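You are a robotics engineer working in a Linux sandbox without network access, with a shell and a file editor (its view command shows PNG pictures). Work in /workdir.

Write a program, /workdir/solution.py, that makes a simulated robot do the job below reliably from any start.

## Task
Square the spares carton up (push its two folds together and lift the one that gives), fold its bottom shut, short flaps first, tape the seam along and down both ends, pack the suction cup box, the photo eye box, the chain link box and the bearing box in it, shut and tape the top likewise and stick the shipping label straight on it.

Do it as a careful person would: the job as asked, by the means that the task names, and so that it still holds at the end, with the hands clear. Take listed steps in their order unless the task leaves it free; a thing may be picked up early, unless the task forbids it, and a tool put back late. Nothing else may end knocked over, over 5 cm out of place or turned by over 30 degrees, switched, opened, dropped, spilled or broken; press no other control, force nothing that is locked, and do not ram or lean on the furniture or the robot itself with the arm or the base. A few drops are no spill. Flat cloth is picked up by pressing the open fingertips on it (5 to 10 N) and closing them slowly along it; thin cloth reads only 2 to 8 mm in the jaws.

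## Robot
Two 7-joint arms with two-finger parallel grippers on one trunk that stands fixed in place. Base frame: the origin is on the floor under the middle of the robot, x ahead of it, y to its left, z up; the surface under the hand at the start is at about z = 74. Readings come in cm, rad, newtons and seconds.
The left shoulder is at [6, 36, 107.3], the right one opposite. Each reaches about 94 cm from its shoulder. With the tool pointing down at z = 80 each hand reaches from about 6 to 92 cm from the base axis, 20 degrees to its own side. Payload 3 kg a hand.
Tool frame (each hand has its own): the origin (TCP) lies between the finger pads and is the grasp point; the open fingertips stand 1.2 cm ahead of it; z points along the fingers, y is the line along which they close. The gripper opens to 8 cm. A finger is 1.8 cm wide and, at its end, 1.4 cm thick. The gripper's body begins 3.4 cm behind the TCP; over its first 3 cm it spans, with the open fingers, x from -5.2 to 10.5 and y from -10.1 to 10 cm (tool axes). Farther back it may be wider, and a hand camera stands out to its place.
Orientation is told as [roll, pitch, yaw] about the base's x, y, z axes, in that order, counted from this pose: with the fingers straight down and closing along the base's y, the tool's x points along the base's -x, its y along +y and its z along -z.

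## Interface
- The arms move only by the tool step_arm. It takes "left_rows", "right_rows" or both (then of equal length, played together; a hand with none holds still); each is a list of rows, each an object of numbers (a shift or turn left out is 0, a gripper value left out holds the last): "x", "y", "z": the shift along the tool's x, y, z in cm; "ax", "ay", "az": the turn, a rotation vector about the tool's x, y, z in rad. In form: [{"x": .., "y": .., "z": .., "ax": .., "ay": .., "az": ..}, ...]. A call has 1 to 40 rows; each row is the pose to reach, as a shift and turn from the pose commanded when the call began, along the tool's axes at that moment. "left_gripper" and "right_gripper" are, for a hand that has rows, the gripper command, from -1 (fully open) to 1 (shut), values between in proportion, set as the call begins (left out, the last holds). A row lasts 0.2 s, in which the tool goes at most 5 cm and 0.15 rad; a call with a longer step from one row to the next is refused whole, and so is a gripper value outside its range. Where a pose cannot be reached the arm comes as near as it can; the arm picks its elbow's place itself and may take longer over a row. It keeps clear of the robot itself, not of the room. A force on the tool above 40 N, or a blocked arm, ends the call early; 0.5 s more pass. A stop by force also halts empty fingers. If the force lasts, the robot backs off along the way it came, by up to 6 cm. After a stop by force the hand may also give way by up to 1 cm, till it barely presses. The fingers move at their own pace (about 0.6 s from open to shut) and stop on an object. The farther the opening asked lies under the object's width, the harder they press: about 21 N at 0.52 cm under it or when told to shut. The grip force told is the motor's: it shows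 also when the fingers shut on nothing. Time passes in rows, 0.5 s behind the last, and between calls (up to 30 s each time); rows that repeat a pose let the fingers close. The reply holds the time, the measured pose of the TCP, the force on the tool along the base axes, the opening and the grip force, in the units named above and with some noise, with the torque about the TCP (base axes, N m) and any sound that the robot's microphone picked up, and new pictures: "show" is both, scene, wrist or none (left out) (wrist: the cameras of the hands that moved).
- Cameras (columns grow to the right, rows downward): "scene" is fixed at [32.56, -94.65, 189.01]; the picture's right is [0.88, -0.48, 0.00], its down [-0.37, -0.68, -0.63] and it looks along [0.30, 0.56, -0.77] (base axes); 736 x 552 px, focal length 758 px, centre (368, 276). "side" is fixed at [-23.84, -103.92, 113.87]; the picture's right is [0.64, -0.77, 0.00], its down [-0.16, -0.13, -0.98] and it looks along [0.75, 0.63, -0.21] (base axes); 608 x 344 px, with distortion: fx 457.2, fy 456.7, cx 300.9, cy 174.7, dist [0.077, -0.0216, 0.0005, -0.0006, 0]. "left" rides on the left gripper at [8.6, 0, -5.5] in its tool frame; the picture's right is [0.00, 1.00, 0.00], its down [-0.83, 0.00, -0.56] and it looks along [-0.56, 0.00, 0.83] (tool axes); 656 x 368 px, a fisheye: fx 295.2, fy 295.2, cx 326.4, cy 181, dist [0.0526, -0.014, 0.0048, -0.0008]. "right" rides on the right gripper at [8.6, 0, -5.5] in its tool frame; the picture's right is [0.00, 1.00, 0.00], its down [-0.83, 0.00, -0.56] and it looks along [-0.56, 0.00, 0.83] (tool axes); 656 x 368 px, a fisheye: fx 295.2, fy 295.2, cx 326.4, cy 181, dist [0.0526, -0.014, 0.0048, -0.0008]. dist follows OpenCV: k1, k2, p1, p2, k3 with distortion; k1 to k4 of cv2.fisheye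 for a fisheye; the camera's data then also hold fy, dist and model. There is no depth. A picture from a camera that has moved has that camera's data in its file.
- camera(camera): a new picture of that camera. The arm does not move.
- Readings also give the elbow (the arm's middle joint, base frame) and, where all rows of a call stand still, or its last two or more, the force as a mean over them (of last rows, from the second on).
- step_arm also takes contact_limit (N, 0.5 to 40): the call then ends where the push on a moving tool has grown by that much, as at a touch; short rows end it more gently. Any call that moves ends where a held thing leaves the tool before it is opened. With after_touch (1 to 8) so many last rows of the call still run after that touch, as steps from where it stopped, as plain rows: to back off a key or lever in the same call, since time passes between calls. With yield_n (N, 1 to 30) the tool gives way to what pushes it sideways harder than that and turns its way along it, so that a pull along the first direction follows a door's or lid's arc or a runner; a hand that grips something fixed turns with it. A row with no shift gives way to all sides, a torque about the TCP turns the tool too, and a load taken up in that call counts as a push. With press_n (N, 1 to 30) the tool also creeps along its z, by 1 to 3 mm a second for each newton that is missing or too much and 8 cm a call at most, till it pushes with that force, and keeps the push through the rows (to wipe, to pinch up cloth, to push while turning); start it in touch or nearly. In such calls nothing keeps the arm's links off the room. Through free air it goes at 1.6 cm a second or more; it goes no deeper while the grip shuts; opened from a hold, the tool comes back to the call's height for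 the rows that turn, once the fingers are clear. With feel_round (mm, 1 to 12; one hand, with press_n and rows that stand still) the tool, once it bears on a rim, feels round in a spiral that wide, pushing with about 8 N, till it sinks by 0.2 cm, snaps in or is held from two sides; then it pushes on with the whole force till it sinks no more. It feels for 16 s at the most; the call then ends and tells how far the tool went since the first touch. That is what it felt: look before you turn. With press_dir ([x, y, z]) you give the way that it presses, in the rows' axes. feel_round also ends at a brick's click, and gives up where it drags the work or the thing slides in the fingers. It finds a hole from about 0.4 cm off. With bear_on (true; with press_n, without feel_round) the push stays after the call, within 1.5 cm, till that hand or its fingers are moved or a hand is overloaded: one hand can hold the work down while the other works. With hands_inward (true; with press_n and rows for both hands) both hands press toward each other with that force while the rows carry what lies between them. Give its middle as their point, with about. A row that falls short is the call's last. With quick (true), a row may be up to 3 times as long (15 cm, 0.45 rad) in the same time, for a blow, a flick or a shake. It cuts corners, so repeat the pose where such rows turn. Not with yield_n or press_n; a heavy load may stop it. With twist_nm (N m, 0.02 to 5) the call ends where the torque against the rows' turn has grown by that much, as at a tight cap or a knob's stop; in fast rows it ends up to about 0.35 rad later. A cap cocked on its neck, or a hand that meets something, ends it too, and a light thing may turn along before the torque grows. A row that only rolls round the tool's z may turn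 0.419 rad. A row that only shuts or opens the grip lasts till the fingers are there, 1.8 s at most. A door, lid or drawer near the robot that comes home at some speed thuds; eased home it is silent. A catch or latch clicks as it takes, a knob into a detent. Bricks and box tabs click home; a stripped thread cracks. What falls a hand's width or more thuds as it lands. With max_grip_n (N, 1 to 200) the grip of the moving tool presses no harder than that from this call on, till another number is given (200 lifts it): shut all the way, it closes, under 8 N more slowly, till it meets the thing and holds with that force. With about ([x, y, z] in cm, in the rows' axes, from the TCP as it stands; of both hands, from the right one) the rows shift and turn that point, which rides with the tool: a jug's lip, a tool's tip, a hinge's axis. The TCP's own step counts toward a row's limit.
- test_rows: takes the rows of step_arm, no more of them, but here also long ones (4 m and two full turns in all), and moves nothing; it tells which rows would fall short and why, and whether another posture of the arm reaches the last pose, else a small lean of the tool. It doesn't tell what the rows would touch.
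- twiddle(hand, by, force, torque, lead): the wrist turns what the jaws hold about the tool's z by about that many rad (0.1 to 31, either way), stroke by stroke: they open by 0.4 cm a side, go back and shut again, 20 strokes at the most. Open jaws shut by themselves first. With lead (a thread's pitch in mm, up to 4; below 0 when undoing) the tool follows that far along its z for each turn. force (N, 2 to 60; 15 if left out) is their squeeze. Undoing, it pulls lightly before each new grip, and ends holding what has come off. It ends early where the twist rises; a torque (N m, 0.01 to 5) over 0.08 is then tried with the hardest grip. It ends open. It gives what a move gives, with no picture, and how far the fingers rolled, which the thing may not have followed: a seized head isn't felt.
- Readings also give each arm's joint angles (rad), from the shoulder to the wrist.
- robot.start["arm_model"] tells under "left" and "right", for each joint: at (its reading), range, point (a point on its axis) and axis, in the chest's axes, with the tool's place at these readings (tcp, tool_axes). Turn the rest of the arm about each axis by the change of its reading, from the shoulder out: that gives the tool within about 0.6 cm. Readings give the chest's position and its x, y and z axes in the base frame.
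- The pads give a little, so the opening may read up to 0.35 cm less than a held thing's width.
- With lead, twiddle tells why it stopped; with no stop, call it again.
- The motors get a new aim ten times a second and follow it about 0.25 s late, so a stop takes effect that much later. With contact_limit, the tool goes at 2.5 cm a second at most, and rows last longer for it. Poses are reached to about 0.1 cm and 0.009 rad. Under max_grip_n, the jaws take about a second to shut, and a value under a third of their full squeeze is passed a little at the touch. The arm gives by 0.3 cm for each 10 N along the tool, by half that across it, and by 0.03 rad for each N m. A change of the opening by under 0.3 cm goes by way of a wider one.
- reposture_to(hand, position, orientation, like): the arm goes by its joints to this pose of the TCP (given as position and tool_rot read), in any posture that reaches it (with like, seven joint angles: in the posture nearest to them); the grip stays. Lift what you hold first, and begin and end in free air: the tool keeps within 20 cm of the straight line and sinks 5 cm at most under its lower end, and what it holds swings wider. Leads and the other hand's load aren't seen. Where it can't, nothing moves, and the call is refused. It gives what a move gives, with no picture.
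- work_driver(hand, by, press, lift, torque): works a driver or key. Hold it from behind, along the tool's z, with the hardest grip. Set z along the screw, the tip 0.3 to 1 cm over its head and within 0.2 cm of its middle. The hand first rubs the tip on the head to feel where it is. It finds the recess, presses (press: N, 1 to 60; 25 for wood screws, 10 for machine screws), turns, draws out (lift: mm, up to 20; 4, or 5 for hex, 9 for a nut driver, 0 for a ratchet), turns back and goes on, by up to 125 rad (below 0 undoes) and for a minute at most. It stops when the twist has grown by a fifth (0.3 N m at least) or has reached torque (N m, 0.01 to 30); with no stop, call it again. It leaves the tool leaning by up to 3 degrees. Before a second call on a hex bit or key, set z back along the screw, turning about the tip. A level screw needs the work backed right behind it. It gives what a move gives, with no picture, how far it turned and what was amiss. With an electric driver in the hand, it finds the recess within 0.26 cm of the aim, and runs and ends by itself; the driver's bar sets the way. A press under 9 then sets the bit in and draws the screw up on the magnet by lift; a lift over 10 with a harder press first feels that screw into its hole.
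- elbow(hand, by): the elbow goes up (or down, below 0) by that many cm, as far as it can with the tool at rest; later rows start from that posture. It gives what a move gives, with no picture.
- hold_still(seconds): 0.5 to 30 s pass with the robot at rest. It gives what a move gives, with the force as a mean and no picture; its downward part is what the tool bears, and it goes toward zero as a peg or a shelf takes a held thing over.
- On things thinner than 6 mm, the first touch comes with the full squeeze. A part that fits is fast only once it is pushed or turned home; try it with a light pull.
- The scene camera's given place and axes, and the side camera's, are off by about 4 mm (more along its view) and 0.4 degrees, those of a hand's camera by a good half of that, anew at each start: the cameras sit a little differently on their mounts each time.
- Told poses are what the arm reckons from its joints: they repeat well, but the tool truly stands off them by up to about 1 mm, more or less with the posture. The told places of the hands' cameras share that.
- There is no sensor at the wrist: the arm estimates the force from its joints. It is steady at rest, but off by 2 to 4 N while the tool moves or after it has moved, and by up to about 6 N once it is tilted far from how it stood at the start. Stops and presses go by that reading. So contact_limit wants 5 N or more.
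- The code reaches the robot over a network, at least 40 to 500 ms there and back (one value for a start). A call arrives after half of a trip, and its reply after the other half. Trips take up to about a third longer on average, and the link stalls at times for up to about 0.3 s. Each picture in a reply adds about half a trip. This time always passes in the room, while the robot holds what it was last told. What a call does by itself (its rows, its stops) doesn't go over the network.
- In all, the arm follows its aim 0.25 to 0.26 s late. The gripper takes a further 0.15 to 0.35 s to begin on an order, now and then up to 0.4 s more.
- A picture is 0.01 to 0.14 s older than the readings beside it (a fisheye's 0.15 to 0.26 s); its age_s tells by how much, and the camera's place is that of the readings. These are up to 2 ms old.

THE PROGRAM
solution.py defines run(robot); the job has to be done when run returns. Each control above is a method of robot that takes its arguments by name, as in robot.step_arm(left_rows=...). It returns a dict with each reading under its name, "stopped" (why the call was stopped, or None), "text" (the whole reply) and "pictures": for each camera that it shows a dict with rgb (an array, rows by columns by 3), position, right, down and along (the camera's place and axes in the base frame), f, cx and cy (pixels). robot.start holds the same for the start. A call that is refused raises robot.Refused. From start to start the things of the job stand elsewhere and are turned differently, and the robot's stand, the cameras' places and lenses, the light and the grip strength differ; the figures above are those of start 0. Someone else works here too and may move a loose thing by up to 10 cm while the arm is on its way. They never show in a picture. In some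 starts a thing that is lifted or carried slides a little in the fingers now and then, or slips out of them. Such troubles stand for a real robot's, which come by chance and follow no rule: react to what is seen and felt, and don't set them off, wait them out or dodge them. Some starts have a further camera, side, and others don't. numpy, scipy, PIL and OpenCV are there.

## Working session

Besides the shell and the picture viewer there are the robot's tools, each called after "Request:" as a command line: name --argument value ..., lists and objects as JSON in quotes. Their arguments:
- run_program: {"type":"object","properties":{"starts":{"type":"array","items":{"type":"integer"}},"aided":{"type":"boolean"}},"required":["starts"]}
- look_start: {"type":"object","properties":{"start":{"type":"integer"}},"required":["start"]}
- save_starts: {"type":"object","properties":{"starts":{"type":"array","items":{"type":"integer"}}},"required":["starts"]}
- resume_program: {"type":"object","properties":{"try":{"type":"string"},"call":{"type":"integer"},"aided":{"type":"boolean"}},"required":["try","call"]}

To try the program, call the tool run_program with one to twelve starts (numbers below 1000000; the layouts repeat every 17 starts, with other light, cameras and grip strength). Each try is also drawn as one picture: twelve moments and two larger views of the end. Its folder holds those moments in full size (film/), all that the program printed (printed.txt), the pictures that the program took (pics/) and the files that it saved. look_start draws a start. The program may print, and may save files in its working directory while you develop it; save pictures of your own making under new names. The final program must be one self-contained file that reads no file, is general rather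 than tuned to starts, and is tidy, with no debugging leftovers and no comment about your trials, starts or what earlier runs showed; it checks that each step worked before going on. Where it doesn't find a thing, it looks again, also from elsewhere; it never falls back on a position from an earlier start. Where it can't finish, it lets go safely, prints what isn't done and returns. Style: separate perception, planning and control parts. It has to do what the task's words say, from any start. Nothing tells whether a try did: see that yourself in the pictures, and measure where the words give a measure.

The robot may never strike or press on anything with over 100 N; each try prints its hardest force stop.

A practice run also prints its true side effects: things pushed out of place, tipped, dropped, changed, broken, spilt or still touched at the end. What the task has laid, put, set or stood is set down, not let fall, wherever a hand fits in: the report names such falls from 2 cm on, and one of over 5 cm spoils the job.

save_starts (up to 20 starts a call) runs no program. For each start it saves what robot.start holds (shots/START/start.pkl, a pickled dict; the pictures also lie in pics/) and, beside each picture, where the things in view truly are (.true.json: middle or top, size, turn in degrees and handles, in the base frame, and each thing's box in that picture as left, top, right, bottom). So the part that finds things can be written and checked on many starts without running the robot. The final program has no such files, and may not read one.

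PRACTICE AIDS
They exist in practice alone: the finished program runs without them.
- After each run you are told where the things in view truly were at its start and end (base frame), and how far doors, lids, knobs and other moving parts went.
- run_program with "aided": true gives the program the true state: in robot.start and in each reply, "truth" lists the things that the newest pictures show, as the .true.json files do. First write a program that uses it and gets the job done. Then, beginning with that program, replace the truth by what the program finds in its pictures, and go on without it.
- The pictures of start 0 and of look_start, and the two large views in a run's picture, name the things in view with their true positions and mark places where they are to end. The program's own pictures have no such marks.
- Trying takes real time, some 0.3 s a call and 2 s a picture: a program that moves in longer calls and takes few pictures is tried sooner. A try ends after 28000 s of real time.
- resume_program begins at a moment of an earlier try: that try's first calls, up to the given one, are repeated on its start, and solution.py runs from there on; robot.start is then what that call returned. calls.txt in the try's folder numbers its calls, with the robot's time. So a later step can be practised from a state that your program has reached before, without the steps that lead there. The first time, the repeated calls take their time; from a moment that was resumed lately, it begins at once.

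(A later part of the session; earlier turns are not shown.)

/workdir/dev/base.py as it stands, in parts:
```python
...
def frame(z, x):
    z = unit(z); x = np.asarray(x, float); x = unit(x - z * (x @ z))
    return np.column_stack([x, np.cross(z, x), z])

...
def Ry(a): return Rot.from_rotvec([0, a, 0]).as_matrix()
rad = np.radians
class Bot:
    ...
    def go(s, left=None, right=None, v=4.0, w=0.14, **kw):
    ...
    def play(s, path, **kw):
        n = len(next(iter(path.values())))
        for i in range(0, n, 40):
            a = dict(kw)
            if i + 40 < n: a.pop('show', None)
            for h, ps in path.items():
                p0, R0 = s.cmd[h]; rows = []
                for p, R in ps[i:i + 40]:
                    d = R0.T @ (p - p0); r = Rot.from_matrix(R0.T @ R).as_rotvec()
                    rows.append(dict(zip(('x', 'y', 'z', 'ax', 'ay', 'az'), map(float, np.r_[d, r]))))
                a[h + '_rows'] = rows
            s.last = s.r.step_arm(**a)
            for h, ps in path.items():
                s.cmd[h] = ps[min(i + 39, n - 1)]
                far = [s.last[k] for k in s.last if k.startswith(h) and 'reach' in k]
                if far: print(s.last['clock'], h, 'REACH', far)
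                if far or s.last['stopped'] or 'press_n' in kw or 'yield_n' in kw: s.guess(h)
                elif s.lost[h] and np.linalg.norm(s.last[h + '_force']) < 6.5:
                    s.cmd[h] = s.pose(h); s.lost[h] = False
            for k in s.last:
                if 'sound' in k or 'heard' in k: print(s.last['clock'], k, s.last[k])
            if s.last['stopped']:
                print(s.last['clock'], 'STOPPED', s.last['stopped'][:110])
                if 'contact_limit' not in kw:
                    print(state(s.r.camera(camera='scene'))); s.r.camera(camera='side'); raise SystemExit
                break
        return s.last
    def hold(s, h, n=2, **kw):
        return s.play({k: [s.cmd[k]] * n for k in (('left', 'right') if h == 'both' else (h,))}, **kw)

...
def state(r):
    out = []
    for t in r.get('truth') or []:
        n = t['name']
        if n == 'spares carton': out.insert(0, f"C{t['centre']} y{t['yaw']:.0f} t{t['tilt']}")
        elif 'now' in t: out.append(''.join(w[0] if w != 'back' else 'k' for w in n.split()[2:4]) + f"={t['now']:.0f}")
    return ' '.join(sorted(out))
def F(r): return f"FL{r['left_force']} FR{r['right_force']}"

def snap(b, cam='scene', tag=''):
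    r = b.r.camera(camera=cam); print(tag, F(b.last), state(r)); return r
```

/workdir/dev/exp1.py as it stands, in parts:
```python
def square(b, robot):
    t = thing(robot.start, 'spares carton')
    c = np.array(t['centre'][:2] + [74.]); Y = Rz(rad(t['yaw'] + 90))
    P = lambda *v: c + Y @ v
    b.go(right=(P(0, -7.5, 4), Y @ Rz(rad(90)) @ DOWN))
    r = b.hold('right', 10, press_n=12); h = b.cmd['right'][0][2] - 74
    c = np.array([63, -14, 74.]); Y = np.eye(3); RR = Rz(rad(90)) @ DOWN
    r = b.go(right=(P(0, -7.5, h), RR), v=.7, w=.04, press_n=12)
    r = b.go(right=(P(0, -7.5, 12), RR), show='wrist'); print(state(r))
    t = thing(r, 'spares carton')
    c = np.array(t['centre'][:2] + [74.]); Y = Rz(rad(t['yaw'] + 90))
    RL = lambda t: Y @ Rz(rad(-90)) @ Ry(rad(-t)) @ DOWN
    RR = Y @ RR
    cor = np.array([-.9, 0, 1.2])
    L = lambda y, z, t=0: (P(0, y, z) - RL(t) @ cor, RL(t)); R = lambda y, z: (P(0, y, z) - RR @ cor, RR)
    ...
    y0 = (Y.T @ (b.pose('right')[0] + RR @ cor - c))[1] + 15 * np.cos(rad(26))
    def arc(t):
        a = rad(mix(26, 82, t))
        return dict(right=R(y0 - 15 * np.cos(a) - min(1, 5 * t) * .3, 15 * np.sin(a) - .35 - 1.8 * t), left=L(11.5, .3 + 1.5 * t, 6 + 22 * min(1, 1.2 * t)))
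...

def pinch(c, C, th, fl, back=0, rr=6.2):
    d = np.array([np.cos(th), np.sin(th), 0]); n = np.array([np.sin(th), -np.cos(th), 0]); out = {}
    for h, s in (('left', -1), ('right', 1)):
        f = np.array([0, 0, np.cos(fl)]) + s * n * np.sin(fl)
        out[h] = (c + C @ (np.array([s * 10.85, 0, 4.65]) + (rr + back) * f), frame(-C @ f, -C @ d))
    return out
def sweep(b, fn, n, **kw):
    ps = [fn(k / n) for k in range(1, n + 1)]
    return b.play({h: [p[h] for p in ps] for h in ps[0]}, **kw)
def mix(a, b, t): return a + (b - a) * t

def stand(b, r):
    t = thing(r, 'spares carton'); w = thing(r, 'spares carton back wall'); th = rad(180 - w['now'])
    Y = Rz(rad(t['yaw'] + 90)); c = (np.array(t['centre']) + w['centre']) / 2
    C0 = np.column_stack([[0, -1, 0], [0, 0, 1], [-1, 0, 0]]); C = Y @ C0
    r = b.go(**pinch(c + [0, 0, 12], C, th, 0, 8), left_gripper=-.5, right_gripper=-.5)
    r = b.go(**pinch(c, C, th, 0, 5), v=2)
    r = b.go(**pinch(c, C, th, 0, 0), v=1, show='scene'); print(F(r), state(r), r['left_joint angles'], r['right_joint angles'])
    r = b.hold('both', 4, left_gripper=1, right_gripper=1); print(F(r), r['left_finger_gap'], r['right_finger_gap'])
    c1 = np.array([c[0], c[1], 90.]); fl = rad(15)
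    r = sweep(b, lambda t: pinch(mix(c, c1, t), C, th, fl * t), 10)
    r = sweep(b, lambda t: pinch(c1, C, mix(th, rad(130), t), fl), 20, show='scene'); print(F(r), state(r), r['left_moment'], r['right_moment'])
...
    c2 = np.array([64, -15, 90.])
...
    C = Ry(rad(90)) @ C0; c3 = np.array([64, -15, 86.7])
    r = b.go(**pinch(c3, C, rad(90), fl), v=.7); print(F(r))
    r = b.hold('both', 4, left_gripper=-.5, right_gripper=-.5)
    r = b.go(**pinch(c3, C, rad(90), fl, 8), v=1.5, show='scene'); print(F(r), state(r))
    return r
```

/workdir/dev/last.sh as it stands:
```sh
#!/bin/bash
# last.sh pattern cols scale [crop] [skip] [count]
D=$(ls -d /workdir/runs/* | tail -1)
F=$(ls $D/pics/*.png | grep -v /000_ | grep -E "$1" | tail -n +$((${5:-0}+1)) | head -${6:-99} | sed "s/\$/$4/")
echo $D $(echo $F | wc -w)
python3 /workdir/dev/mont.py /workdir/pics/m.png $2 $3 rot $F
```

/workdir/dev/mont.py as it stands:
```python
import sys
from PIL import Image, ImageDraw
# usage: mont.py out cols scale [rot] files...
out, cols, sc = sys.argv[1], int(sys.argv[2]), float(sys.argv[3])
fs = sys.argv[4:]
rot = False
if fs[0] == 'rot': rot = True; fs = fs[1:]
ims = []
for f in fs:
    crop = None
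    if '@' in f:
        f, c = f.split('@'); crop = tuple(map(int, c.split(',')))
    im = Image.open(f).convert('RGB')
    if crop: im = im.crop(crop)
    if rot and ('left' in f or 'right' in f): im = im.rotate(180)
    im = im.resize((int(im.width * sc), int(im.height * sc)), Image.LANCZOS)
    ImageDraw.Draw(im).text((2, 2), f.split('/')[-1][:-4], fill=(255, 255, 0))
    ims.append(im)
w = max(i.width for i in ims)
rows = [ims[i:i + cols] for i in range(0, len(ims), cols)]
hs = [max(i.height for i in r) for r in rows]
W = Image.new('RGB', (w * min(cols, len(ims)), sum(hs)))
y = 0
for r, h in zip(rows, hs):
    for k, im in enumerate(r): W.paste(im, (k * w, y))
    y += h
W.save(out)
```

Request:
run_program --starts '[11]' --aided true

```text
start 11: the program crashed; ended at 51 s after 20 calls; force stops 0; side effects: none; picture: runs/011_start11/film.png
truly, at the start (base frame, cm): spares carton middle [65.8, -13.3, 74.2], turned -81.0 degrees; suction cup box middle [63.2, 10.0, 75.8], turned 8.0 degrees; spares carton inside top [61.4, -14.0, 81.8], turned -81.0 degrees; photo eye box middle [76.2, 8.7, 75.5], turned 68.0 degrees; chain link box middle [61.4, 20.9, 75.3], turned 42.0 degrees; bearing box middle [90.1, -10.8, 75.7], turned 54.0 degrees; shipping label middle [88.7, 12.9, 81.5], turned -115.0 degrees; spares carton back bottom flap middle [59.4, -29.5, 75.1], turned to 0.0 degrees (shut 90.0, open 0.0); spares carton right bottom flap middle [60.3, -32.9, 74.4], turned to -0.0 degrees (shut 90.0, open 0.0); spares carton back wall middle [68.1, -28.1, 75.1], turned to 178.0 degrees (shut 90.0, open 0.0); spares carton right wall middle [68.7, -31.5, 74.4], turned to 2.0 degrees (shut 90.0, open 0.0); spares carton front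 bottom flap middle [57.0, -14.6, 74.2], turned to 0.0 degrees (shut 90.0, open 0.0); spares carton back top flap middle [76.9, -26.7, 75.1], turned to 0.0 degrees (shut 90.0, open 0.0); spares carton right top flap middle [77.1, -30.2, 74.4], turned to -0.0 degrees (shut 90.0, open 0.0); spares carton left bottom flap middle [56.9, -11.1, 74.8], turned to 0.0 degrees (shut 90.0, open 0.0); spares carton left wall middle [65.2, -9.8, 74.8], turned to 2.0 degrees (shut 90.0, open 0.0)
truly, at the end (base frame, cm): spares carton middle [66.7, -11.8, 74.2], turned -89.0 degrees; suction cup box middle [63.1, 10.1, 75.8], turned 8.0 degrees; spares carton inside top [62.3, -11.9, 81.8], turned -89.0 degrees; photo eye box middle [76.2, 8.7, 75.5], turned 68.0 degrees; chain link box middle [61.4, 20.9, 75.3], turned 42.0 degrees; bearing box middle [90.1, -10.8, 75.7], turned 54.0 degrees; shipping label middle [88.7, 12.9, 81.5], turned -115.0 degrees; spares carton back bottom flap middle [58.1, -25.5, 80.8], turned to 0.2 degrees (shut 90.0, open 0.0); spares carton right bottom flap middle [58.6, -29.8, 77.3], turned to 0.0 degrees (shut 90.0, open 0.0); spares carton left bottom flap middle [58.2, -7.7, 77.7], turned to 0.0 degrees (shut 90.0, open 0.0); spares carton back wall middle [67.0, -25.4, 80.9], turned to 155.2 degrees (shut 90.0, open 0.0); spares carton front bottom flap middle [57.8, -11.9, 74.2], turned to -0.0 degrees (shut 90.0, open 0.0); spares carton right wall middle [67.1, -29.7, 77.3], turned to 24.8 degrees (shut 90.0, open 0.0); spares carton left wall middle [66.6, -7.5, 77.7], turned to 24.8 degrees (shut 90.0, open 0.0); spares carton back top flap middle [75.9, -25.2, 80.8], turned to 0.0 degrees (shut 90.0, open 0.0); spares carton right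 top flap middle [75.6, -29.5, 77.3], turned to -0.0 degrees (shut 90.0, open 0.0)
truly, parts that move: spares carton back bottom flap turns from 90 (shut) to 0 (open) degrees: 0 at the start, 0 to 0.2 on the way, 0.2 at the end; spares carton right bottom flap turns from 90 (shut) to 0 (open) degrees: -0 at the start, -0 to -0 on the way, 0 at the end; spares carton back wall turns from 90 (shut) to 0 (open) degrees: 178 at the start, 92.4 to 178 on the way, 155.2 at the end; spares carton right wall turns from 90 (shut) to 0 (open) degrees: 2 at the start, 2 to 87.6 on the way, 24.8 at the end; spares carton front bottom flap turns from 90 (shut) to 0 (open) degrees: 0 at the start, 0 to 0.1 on the way, -0 at the end; spares carton back top flap turns from 90 (shut) to 0 (open) degrees: 0 at the start, 0 to 0 on the way, 0 at the end; spares carton right top flap turns from 90 (shut) to 0 (open) degrees: -0 at the start, -0 to -0 on the way, -0 at the end; spares carton left bottom flap turns from 90 (shut) to 0 (open) degrees: 0 at the start, 0 to 0 on the way, 0 at the end
C[63.2, -13.9, 74.2] y-89 t0 fb=0 ft=0 kb=0 kt=0 kw=178 lb=0 lw=2 rb=0 rw=2
FL[-0.2, 7.5, -0.6] FR[-0.5, -6.2, -1.1] [0.01 0.68 5.96]
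FL[-0.3, 10.4, 16.4] FR[-2.4, -11.3, 13.6] C[63.6, -13.1, 75.4] y-89 t7 kb=0 kt=0 kw=92 lb=0 lt=0 lw=88 rb=0 rt=-0 rw=88
FL[1.4, 1.1, -1.3] FR[0.3, -0.7, -2.5] C[63.5, -11.7, 74.2] y-89 t0 kb=0 kt=0 kw=150 lb=0 lt=0 lw=30 rb=0 rt=-0 rw=30
FL[0.1, 1.0, -0.6] FR[-10.6, -1.4, -0.7] C[66.6, -11.8, 74.2] y-90 t0 fb=-0 kb=0 kw=152 lb=0 lt=0 lw=28 rb=0 rt=-0 rw=28 [1.276, 0.92, -0.269, 1.936, -1.95, 1.257, 1.895] [-1.213, 1.307, 0.761, 2.592, 2.471, 1.475, -3.037]
FL[0.7, 1.2, -1.9] FR[-2.9, -0.2, -3.1] 0.0 0.0
51.3 left REACH ['row 10 (row 10: joint 5, 7 at its end (1 is at the shoulder); short by 0.3 cm and 0.052 rad)']
FL[1.0, 1.3, -0.7] FR[-3.7, 1.3, -2.5] C[66.7, -11.8, 74.2] y-89 t0 fb=-0 kb=0 kt=0 kw=155 lb=0 lw=25 rb=0 rt=-0 rw=25 [-0.12, -0.3, -0.24] [0.25, -0.07, -0.14]
Traceback (most recent call last):
  File "solution.py", line 202, in run
    r = stand(b, r)
  File "solution.py", line 191, in stand
    r = sweep(b, lambda t: pinch(c1, C, mix(rad(130), rad(90), t), fl), 8, show='scene'); print(F(r), state(r), r['left_moment'], r['right_moment'])
  File "solution.py", line 177, in sweep
    return b.play({h: [p[h] for p in ps] for h in ps[0]}, **kw)
           ~~~~~~^^^^^^^^^^^^^^^^^^^^^^^^^^^^^^^^^^^^^^^^^^^^^^
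  File "solution.py", line 57, in play
    s.last = s.r.step_arm(**a)
             ~~~~~~~~~~~~^^^^^
Refused: row 1 steps farther than a row can; nothing moved
```

```bash
cd /workdir; dev/last.sh 'side|scene|left' 4 0.55
```

```text
/workdir/runs/011_start11 4
```

View /workdir/pics/m.png

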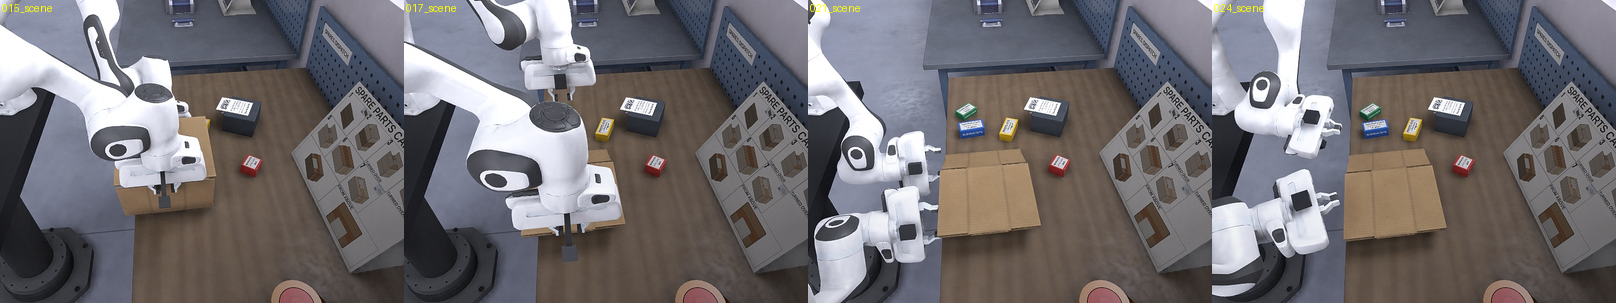

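```bash
cd /workdir && python3 - <<'EOF'
s=open('dev/base.py').read()
s=s.replace("""        n = len(next(iter(path.values())))
        for i in range(0, n, 40):""","""        if any(np.linalg.norm(ps[0][0] - s.cmd[h][0]) > 4.9 or Rot.from_matrix(s.cmd[h][1].T @ ps[0][1]).magnitude() > .149 for h, ps in path.items()):
            print('jump'); s.go(**{h: ps[0] for h, ps in path.items()})
        n = len(next(iter(path.values())))
        for i in range(0, n, 40):""")
open('dev/base.py','w').write(s)
s=open('dev/exp1.py').read()
s=s.replace("frame(-C @ f, -C @ d)","frame(-C @ f, C @ d)").replace("c = np.array([63, -14, 74.])","c = np.array([63, -20, 74.])")
s=s.replace("left_gripper=-.5, right_gripper=-.5)\n    r = b.go(**pinch(c, C, th, 0, 5)","left_gripper=.33, right_gripper=.33)\n    r = b.go(**pinch(c, C, th, 0, 5)")
a=s.index("    r = sweep(b, lambda t: pinch(c1, C, mix(th, rad(130)")
s=s[:a]+'''    r = sweep(b, lambda t: pinch(c1, C, mix(th, rad(90), t), fl), 12, show='scene'); print(F(r), state(r), r['left_moment'], r['right_moment'])
    c2 = np.array([65, -17, 90.])
    r = sweep(b, lambda t: pinch(mix(c1, c2, t), Ry(rad(90) * t) @ C0, rad(90), fl), 16, show='scene'); print(F(r), state(r))
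    C = Ry(rad(90)) @ C0; c3 = np.array([65, -17, 87.2])
    r = b.go(**pinch(c3, C, rad(90), fl), v=.7); print(F(r), r['left_joint angles'], r['right_joint angles'])
    return c3, C
'''
open('dev/exp1.py','w').write(s)
EOF
cat dev/base.py dev/exp1.py > solution.py; cat >> solution.py <<'EOF'
def run(robot):
    b = Bot(robot)
    r = square(b, robot)
    c, C = stand(b, r)
    snap(b, 'side')
    for k in range(3):
        r = robot.hold_still(seconds=5); print(r['left_moment'], r['right_moment'])
    b.go(**pinch(c - [0, 0, .5], C, rad(90), rad(15)), v=.3)
    b.hold('both', 4, left_gripper=-.5, right_gripper=-.5)
    b.go(**pinch(c, C, rad(90), rad(15), 8), v=1.5); snap(b)
    robot.hold_still(seconds=10); snap(b, 'left')
EOF
```

```text
(no output)
```

Request:
run_program --starts '[11]' --aided true

```text
start 11: the program crashed; ended at 47 s after 19 calls; force stops 0; side effects: none; picture: runs/012_start11/film.png
truly, at the start (base frame, cm): spares carton middle [65.8, -13.3, 74.2], turned -81.0 degrees; suction cup box middle [63.2, 10.0, 75.8], turned 8.0 degrees; spares carton inside top [61.4, -14.0, 81.8], turned -81.0 degrees; photo eye box middle [76.2, 8.7, 75.5], turned 68.0 degrees; chain link box middle [61.4, 20.9, 75.3], turned 42.0 degrees; bearing box middle [90.1, -10.8, 75.7], turned 54.0 degrees; shipping label middle [88.7, 12.9, 81.5], turned -115.0 degrees; spares carton back bottom flap middle [59.4, -29.5, 75.1], turned to 0.0 degrees (shut 90.0, open 0.0); spares carton right bottom flap middle [60.3, -32.9, 74.4], turned to -0.0 degrees (shut 90.0, open 0.0); spares carton back wall middle [68.1, -28.1, 75.1], turned to 178.0 degrees (shut 90.0, open 0.0); spares carton right wall middle [68.7, -31.5, 74.4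], turned to 2.0 degrees (shut 90.0, open 0.0); spares carton front bottom flap middle [57.0, -14.6, 74.2], turned to 0.0 degrees (shut 90.0, open 0.0); spares carton back top flap middle [76.9, -26.7, 75.1], turned to 0.0 degrees (shut 90.0, open 0.0); spares carton right top flap middle [77.1, -30.2, 74.4], turned to -0.0 degrees (shut 90.0, open 0.0); spares carton left bottom flap middle [56.9, -11.1, 74.8], turned to 0.0 degrees (shut 90.0, open 0.0); spares carton left wall middle [65.2, -9.8, 74.8], turned to 2.0 degrees (shut 90.0, open 0.0)
truly, at the end (base frame, cm): spares carton middle [62.9, -19.1, 74.2], turned -88.0 degrees; suction cup box middle [63.2, 10.0, 75.8], turned 8.0 degrees; spares carton inside top [58.4, -19.3, 81.8], turned -88.0 degrees; photo eye box middle [76.2, 8.7, 75.5], turned 68.0 degrees; chain link box middle [61.4, 20.9, 75.3], turned 42.0 degrees; bearing box middle [90.1, -10.8, 75.7], turned 54.0 degrees; shipping label middle [88.7, 12.9, 81.5], turned -115.0 degrees; spares carton left bottom flap middle [54.3, -14.8, 78.2], turned to 0.0 degrees (shut 90.0, open 0.0); spares carton back bottom flap middle [54.4, -32.4, 82.0], turned to 0.0 degrees (shut 90.0, open 0.0); spares carton right bottom flap middle [54.9, -37.0, 77.9], turned to 0.0 degrees (shut 90.0, open 0.0); spares carton left wall middle [62.8, -14.6, 78.2], turned to 29.6 degrees (shut 90.0, open 0.0); spares carton front bottom flap middle [54.0, -19.4, 74.2], turned to 0.1 degrees (shut 90.0, open 0.0); spares carton back wall middle [63.2, -32.2, 82.0], turned to 150.4 degrees (shut 90.0, open 0.0); spares carton right wall middle [63.4, -36.8, 77.9], turned to 29.6 degrees (shut 90.0, open 0.0); spares carton left top flap middle [71.3, -14.3, 78.2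], turned to 0.0 degrees (shut 90.0, open 0.0); spares carton back top flap middle [72.1, -31.9, 82.0], turned to 0.0 degrees (shut 90.0, open 0.0)
truly, parts that move: spares carton back bottom flap turns from 90 (shut) to 0 (open) degrees: 0 at the start, 0 to 0 on the way, 0 at the end; spares carton right bottom flap turns from 90 (shut) to 0 (open) degrees: -0 at the start, -0 to -0 on the way, 0 at the end; spares carton back wall turns from 90 (shut) to 0 (open) degrees: 178 at the start, 93.8 to 178 on the way, 150.4 at the end; spares carton right wall turns from 90 (shut) to 0 (open) degrees: 2 at the start, 2 to 86.2 on the way, 29.6 at the end; spares carton front bottom flap turns from 90 (shut) to 0 (open) degrees: 0 at the start, 0 to 0.1 on the way, 0.1 at the end; spares carton back top flap turns from 90 (shut) to 0 (open) degrees: 0 at the start, 0 to 0 on the way, 0 at the end; spares carton right top flap turns from 90 (shut) to 0 (open) degrees: -0 at the start, -0 to -0 on the way, -0 at the end; spares carton left bottom flap turns from 90 (shut) to 0 (open) degrees: 0 at the start, 0 to 0 on the way, 0 at the end
C[62.8, -19.7, 74.2] y-88 t0 fb=0 ft=0 kb=0 kt=0 kw=178 lw=2 rb=0 rt=-0 rw=2
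FL[0.2, 8.7, -0.5] FR[-1.0, -8.0, -1.3] [0.05 0.67 5.91]
FL[0.3, 9.0, -2.2] FR[-3.5, -7.7, 13.3] C[63.0, -18.9, 75.0] y-88 t4 kb=0 kt=0 kw=94 lb=0 lt=0 lw=86 rb=0 rt=-0 rw=86
FL[0.7, 2.0, 0.3] FR[-0.6, 0.2, -0.6] C[62.9, -19.1, 74.2] y-88 t0 kb=0 kt=0 kw=150 lb=0 lt=0 lw=30 rb=0 rt=-0 rw=30
41.6 right REACH ['row 15 (row 15: joint 5 at its end (1 is at the shoulder); short by 0.6 cm and 0.035 rad)']
42.6 right REACH ['row 1 (row 1: joint 5 at its end (1 is at the shoulder); short by 1.8 cm and 0.07 rad)']
43.4 right REACH ['row 1 (row 1: joint 5 at its end (1 is at the shoulder); short by 1.0 cm and 0.035 rad)']
FL[-2.0, 0.3, -0.1] FR[0.0, 0.8, -1.4] C[62.9, -19.1, 74.2] y-88 t0 fb=0 kb=0 kt=0 kw=150 lb=0 lt=0 lw=30 rb=0 rw=30 [0.887, 0.71, 0.278, 1.728, -1.435, 1.482, -1.257] [-2.105, 1.571, 1.269, 2.815, -2.857, 0.84, -0.747]
FL[-1.2, 0.5, -0.2] FR[-0.2, 0.7, -1.5] 0.0 0.0
jump
46.4 right REACH ['row 1 (row 1: joint 5 at its end (1 is at the shoulder); short by 3.3 cm and 0.14 rad)']
Traceback (most recent call last):
  File "solution.py", line 201, in run
    c, C = stand(b, r)
           ~~~~~^^^^^^
  File "solution.py", line 191, in stand
    r = sweep(b, lambda t: pinch(mix(c, c1, t), C, th, fl * t), 10)
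  File "solution.py", line 179, in sweep
    return b.play({h: [p[h] for p in ps] for h in ps[0]}, **kw)
           ~~~~~~^^^^^^^^^^^^^^^^^^^^^^^^^^^^^^^^^^^^^^^^^^^^^^
  File "solution.py", line 59, in play
    s.last = s.r.step_arm(**a)
             ~~~~~~~~~~~~^^^^^
Refused: row 1 steps farther than a row can; nothing moved
```

```bash
cd /workdir; dev/last.sh 'side|scene|left' 4 0.55; cat runs/012*/calls.txt | tr '\n' ';' | sed 's/ step_arm//g'
```

```text
/workdir/runs/012_start11 3
1 3.2 s;2 5.8 s;3 8.8 s;4 10.0 s;5 13.1 s;6 15.1 s;7 17.3 s;8 18.8 s;9 22.0 s;10 25.4 s;11 30.8 s;12 33.9 s;13 35.5 s;14 41.6 s;15 42.6 s;16 43.4 s;17 45.6 s;18 46.4 s;
```

View /workdir/pics/m.png

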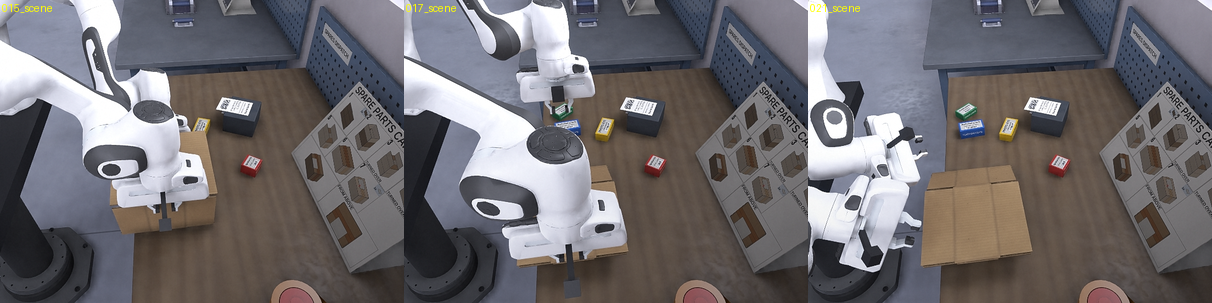

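```bash
cd /workdir
python3 - <<'EOF'
s=open('dev/exp1.py').read()
a=s.index("    def arc(t):"); e=s.index("def pinch")
s=s[:a]+'''    short = lambda r: ' '.join(w for w in state(r).split() if w[0] in 'Ct-7' or w[:2] in ('kw', 'kb'))
    def at(a):
        t = (a - 26) / 56; a = rad(a)
        return dict(right=R(y0 - 15 * np.cos(a) - min(1, 5 * t) * .3, 15 * np.sin(a) - .35 - 1.8 * t), left=L(11.5, .3 + 1.5 * t, 6 + 22 * min(1, 1.2 * t)))
    def move(a0, a1):
        r = sweep(b, lambda t: at(mix(a0, a1, t)), 16, show='scene'); print(a1, F(r), short(r))
    for T in (0, 30):
        move(26, 75)
        if T: r = robot.hold_still(seconds=T); print(F(r))
        r = b.go(right=R(-27, 5), v=1.5, show='scene'); print('free', F(r), short(r))
        r = robot.hold_still(seconds=10); print(F(r), short(robot.camera(camera='scene')))
        b.go(**at(26), v=1)
    move(26, 78)
    def over(a):
        Rt = RR @ Ry(rad(np.interp(a, [78, 88, 130], [0, 15, 25]))); k = np.interp(a, [78, 88], [2.4, 4.3]); a = rad(a)
        return dict(right=(P(0, y0 - .3 - 15 * np.cos(a), 15 * np.sin(a) + .35) - Rt @ [-.9, 0, 1.2 - k], Rt))
    r = sweep(b, lambda t: dict(over(mix(78, 88, t)), left=L(11.5 + 1.5 * t, 1.7 + 4 * t, 28 + 20 * t)), 12, show='scene'); print(F(r), short(r))
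    b.go(left=L(22, 25, 30)); snap(b, 'side')
    for a0, a1 in ((88, 110), (110, 150)):
        r = sweep(b, lambda t: over(mix(a0, a1, t)), 12, show='scene'); print(a1, F(r), short(r))
    r = b.go(right=(b.cmd['right'][0] + [0, -5, 16], RR), v=1.5, show='scene'); print('free', F(r), short(r))
    r = robot.hold_still(seconds=10); snap(b, 'side')

'''+s[e:]
open('dev/exp2.py','w').write(s)
EOF
cat dev/base.py dev/exp2.py > solution.py; cat >> solution.py <<'EOF'
def run(robot):
    b = Bot(robot)
    r = square(b, robot)
EOF
```

```text
(no output)
```

Request:
run_program --starts '[11]' --aided true

```text
start 11: the program ran to its end; ended at 122 s after 30 calls; force stops 0; side effects: none; picture: runs/013_start11/film.png
truly, at the start (base frame, cm): spares carton middle [65.8, -13.3, 74.2], turned -81.0 degrees; suction cup box middle [63.2, 10.0, 75.8], turned 8.0 degrees; spares carton inside top [61.4, -14.0, 81.8], turned -81.0 degrees; photo eye box middle [76.2, 8.7, 75.5], turned 68.0 degrees; chain link box middle [61.4, 20.9, 75.3], turned 42.0 degrees; bearing box middle [90.1, -10.8, 75.7], turned 54.0 degrees; shipping label middle [88.7, 12.9, 81.5], turned -115.0 degrees; spares carton back bottom flap middle [59.4, -29.5, 75.1], turned to 0.0 degrees (shut 90.0, open 0.0); spares carton right bottom flap middle [60.3, -32.9, 74.4], turned to -0.0 degrees (shut 90.0, open 0.0); spares carton back wall middle [68.1, -28.1, 75.1], turned to 178.0 degrees (shut 90.0, open 0.0); spares carton right wall middle [68.7, -31.5, 74.4], turned to 2.0 degrees (shut 90.0, open 0.0); spares carton front bottom flap middle [57.0, -14.6, 74.2], turned to 0.0 degrees (shut 90.0, open 0.0); spares carton back top flap middle [76.9, -26.7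, 75.1], turned to 0.0 degrees (shut 90.0, open 0.0); spares carton right top flap middle [77.1, -30.2, 74.4], turned to -0.0 degrees (shut 90.0, open 0.0); spares carton left bottom flap middle [56.9, -11.1, 74.8], turned to 0.0 degrees (shut 90.0, open 0.0); spares carton left wall middle [65.2, -9.8, 74.8], turned to 2.0 degrees (shut 90.0, open 0.0)
truly, at the end (base frame, cm): spares carton middle [62.3, -5.5, 74.2], turned -88.0 degrees; suction cup box middle [63.0, 10.5, 75.8], turned 4.0 degrees; spares carton inside top [57.9, -5.6, 81.8], turned -88.0 degrees; photo eye box middle [76.6, 9.7, 75.5], turned 67.0 degrees; chain link box middle [61.4, 20.9, 75.3], turned 42.0 degrees; bearing box middle [90.1, -10.8, 75.7], turned 54.0 degrees; shipping label middle [88.7, 12.9, 81.5], turned -115.0 degrees; spares carton back wall middle [62.8, -20.0, 78.1], turned to 166.4 degrees (shut 90.0, open 0.0); spares carton right wall middle [63.0, -23.8, 75.9], turned to 13.6 degrees (shut 90.0, open 0.0); spares carton back bottom flap middle [54.0, -20.3, 78.1], turned to 0.0 degrees (shut 90.0, open 0.0); spares carton back top flap middle [71.7, -19.7, 78.1], turned to 0.0 degrees (shut 90.0, open 0.0); spares carton right bottom flap middle [54.5, -24.1, 75.9], turned to 0.0 degrees (shut 90.0, open 0.0); spares carton right top flap middle [71.5, -23.5, 75.9], turned to 0.0 degrees (shut 90.0, open 0.0); spares carton left wall middle [62.2, -1.7, 76.3], turned to 13.6 degrees (shut 90.0, open 0.0); spares carton left bottom flap middle [53.7, -2.0, 76.3], turned to 0.0 degrees (shut 90.0, open 0.0); spares carton left top flap middle [70.7, -1.4, 76.3], turned to -0.0 degrees (shut 90.0, open 0.0)
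truly, parts that move: spares carton back bottom flap turns from 90 (shut) to 0 (open) degrees: 0 at the start, 0 to 0 on the way, 0 at the end; spares carton right bottom flap turns from 90 (shut) to 0 (open) degrees: -0 at the start, -0 to -0 on the way, 0 at the end; spares carton back wall turns from 90 (shut) to 0 (open) degrees: 178 at the start, 97.4 to 178 on the way, 166.4 at the end; spares carton right wall turns from 90 (shut) to 0 (open) degrees: 2 at the start, 2 to 82.6 on the way, 13.6 at the end; spares carton front bottom flap turns from 90 (shut) to 0 (open) degrees: 0 at the start, 0 to 0.2 on the way, 0.2 at the end; spares carton back top flap turns from 90 (shut) to 0 (open) degrees: 0 at the start, 0 to 0 on the way, 0 at the end; spares carton right top flap turns from 90 (shut) to 0 (open) degrees: -0 at the start, -0 to -0 on the way, 0 at the end; spares carton left bottom flap turns from 90 (shut) to 0 (open) degrees: 0 at the start, 0 to 0 on the way, 0 at the end
C[62.8, -19.7, 74.2] y-88 t0 fb=0 ft=0 kb=0 kt=0 kw=178 lw=2 rb=0 rt=-0 rw=2
FL[0.2, 9.0, 0.2] FR[-0.4, -8.3, -1.5] [-0.05  0.75  5.94]
75 FL[1.4, 5.4, -4.8] FR[-3.1, -3.8, 9.9] C[62.8, -18.9, 74.9] t4 kb=0 kw=101
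free FL[-0.4, 0.8, -1.3] FR[-0.2, -0.4, -0.9] C[62.8, -19.2, 74.2] t0 kw=155
FL[0.4, 1.4, -1.4] FR[0.0, -1.1, -0.9] C[62.8, -19.2, 74.2] t0 kw=155
75 FL[1.8, 1.9, -5.2] FR[-2.0, -4.4, 8.1] C[62.8, -19.0, 74.9] t4 kb=0 kw=100
FL[1.0, 4.7, -3.4] FR[-1.5, -3.7, 8.0]
free FL[1.7, 0.6, -1.6] FR[0.4, -1.6, -1.1] C[62.7, -19.2, 74.2] t0 kw=148
FL[1.7, 1.0, -0.9] FR[-0.3, -2.2, -1.1] C[62.7, -19.2, 74.2] t0 kw=148
78 FL[-0.6, 7.1, -3.2] FR[-3.1, -4.7, 9.1] C[62.7, -18.9, 74.2] t0 kb=0 kw=101
FL[0.5, 2.0, -5.1] FR[0.9, -2.1, 2.3] C[62.9, -17.2, 74.2] t0 kb=0 kw=97
 FL[2.0, 0.8, -1.6] FR[1.7, 0.2, -0.1] C[62.7, -10.1, 74.2] y-88 t0 kb=0 kt=0 kw=135 lb=-0 lt=-0 lw=45 rb=0 rt=0 rw=45
110 FL[0.6, 1.2, -1.5] FR[0.0, -0.8, -1.1] C[62.7, -9.4, 74.2] t0 kb=0 kw=146
150 FL[1.4, 0.7, -1.7] FR[1.2, 1.1, -0.7] C[62.3, -5.5, 74.2] t0 kb=0 kw=168
free FL[1.8, 0.6, -1.3] FR[-0.6, 0.6, -1.4] C[62.3, -5.5, 74.2] t0 kb=0 kw=166
 FL[1.8, 0.6, -1.3] FR[-0.6, 0.6, -1.4] C[62.3, -5.5, 74.2] y-88 t0 kb=0 kt=0 kw=166 lb=0 lt=-0 lw=14 rb=0 rt=0 rw=14
```

```bash
cd /workdir; dev/last.sh 'side' 2 1.5 @150,20,480,280
```

```text
/workdir/runs/013_start11 2
```

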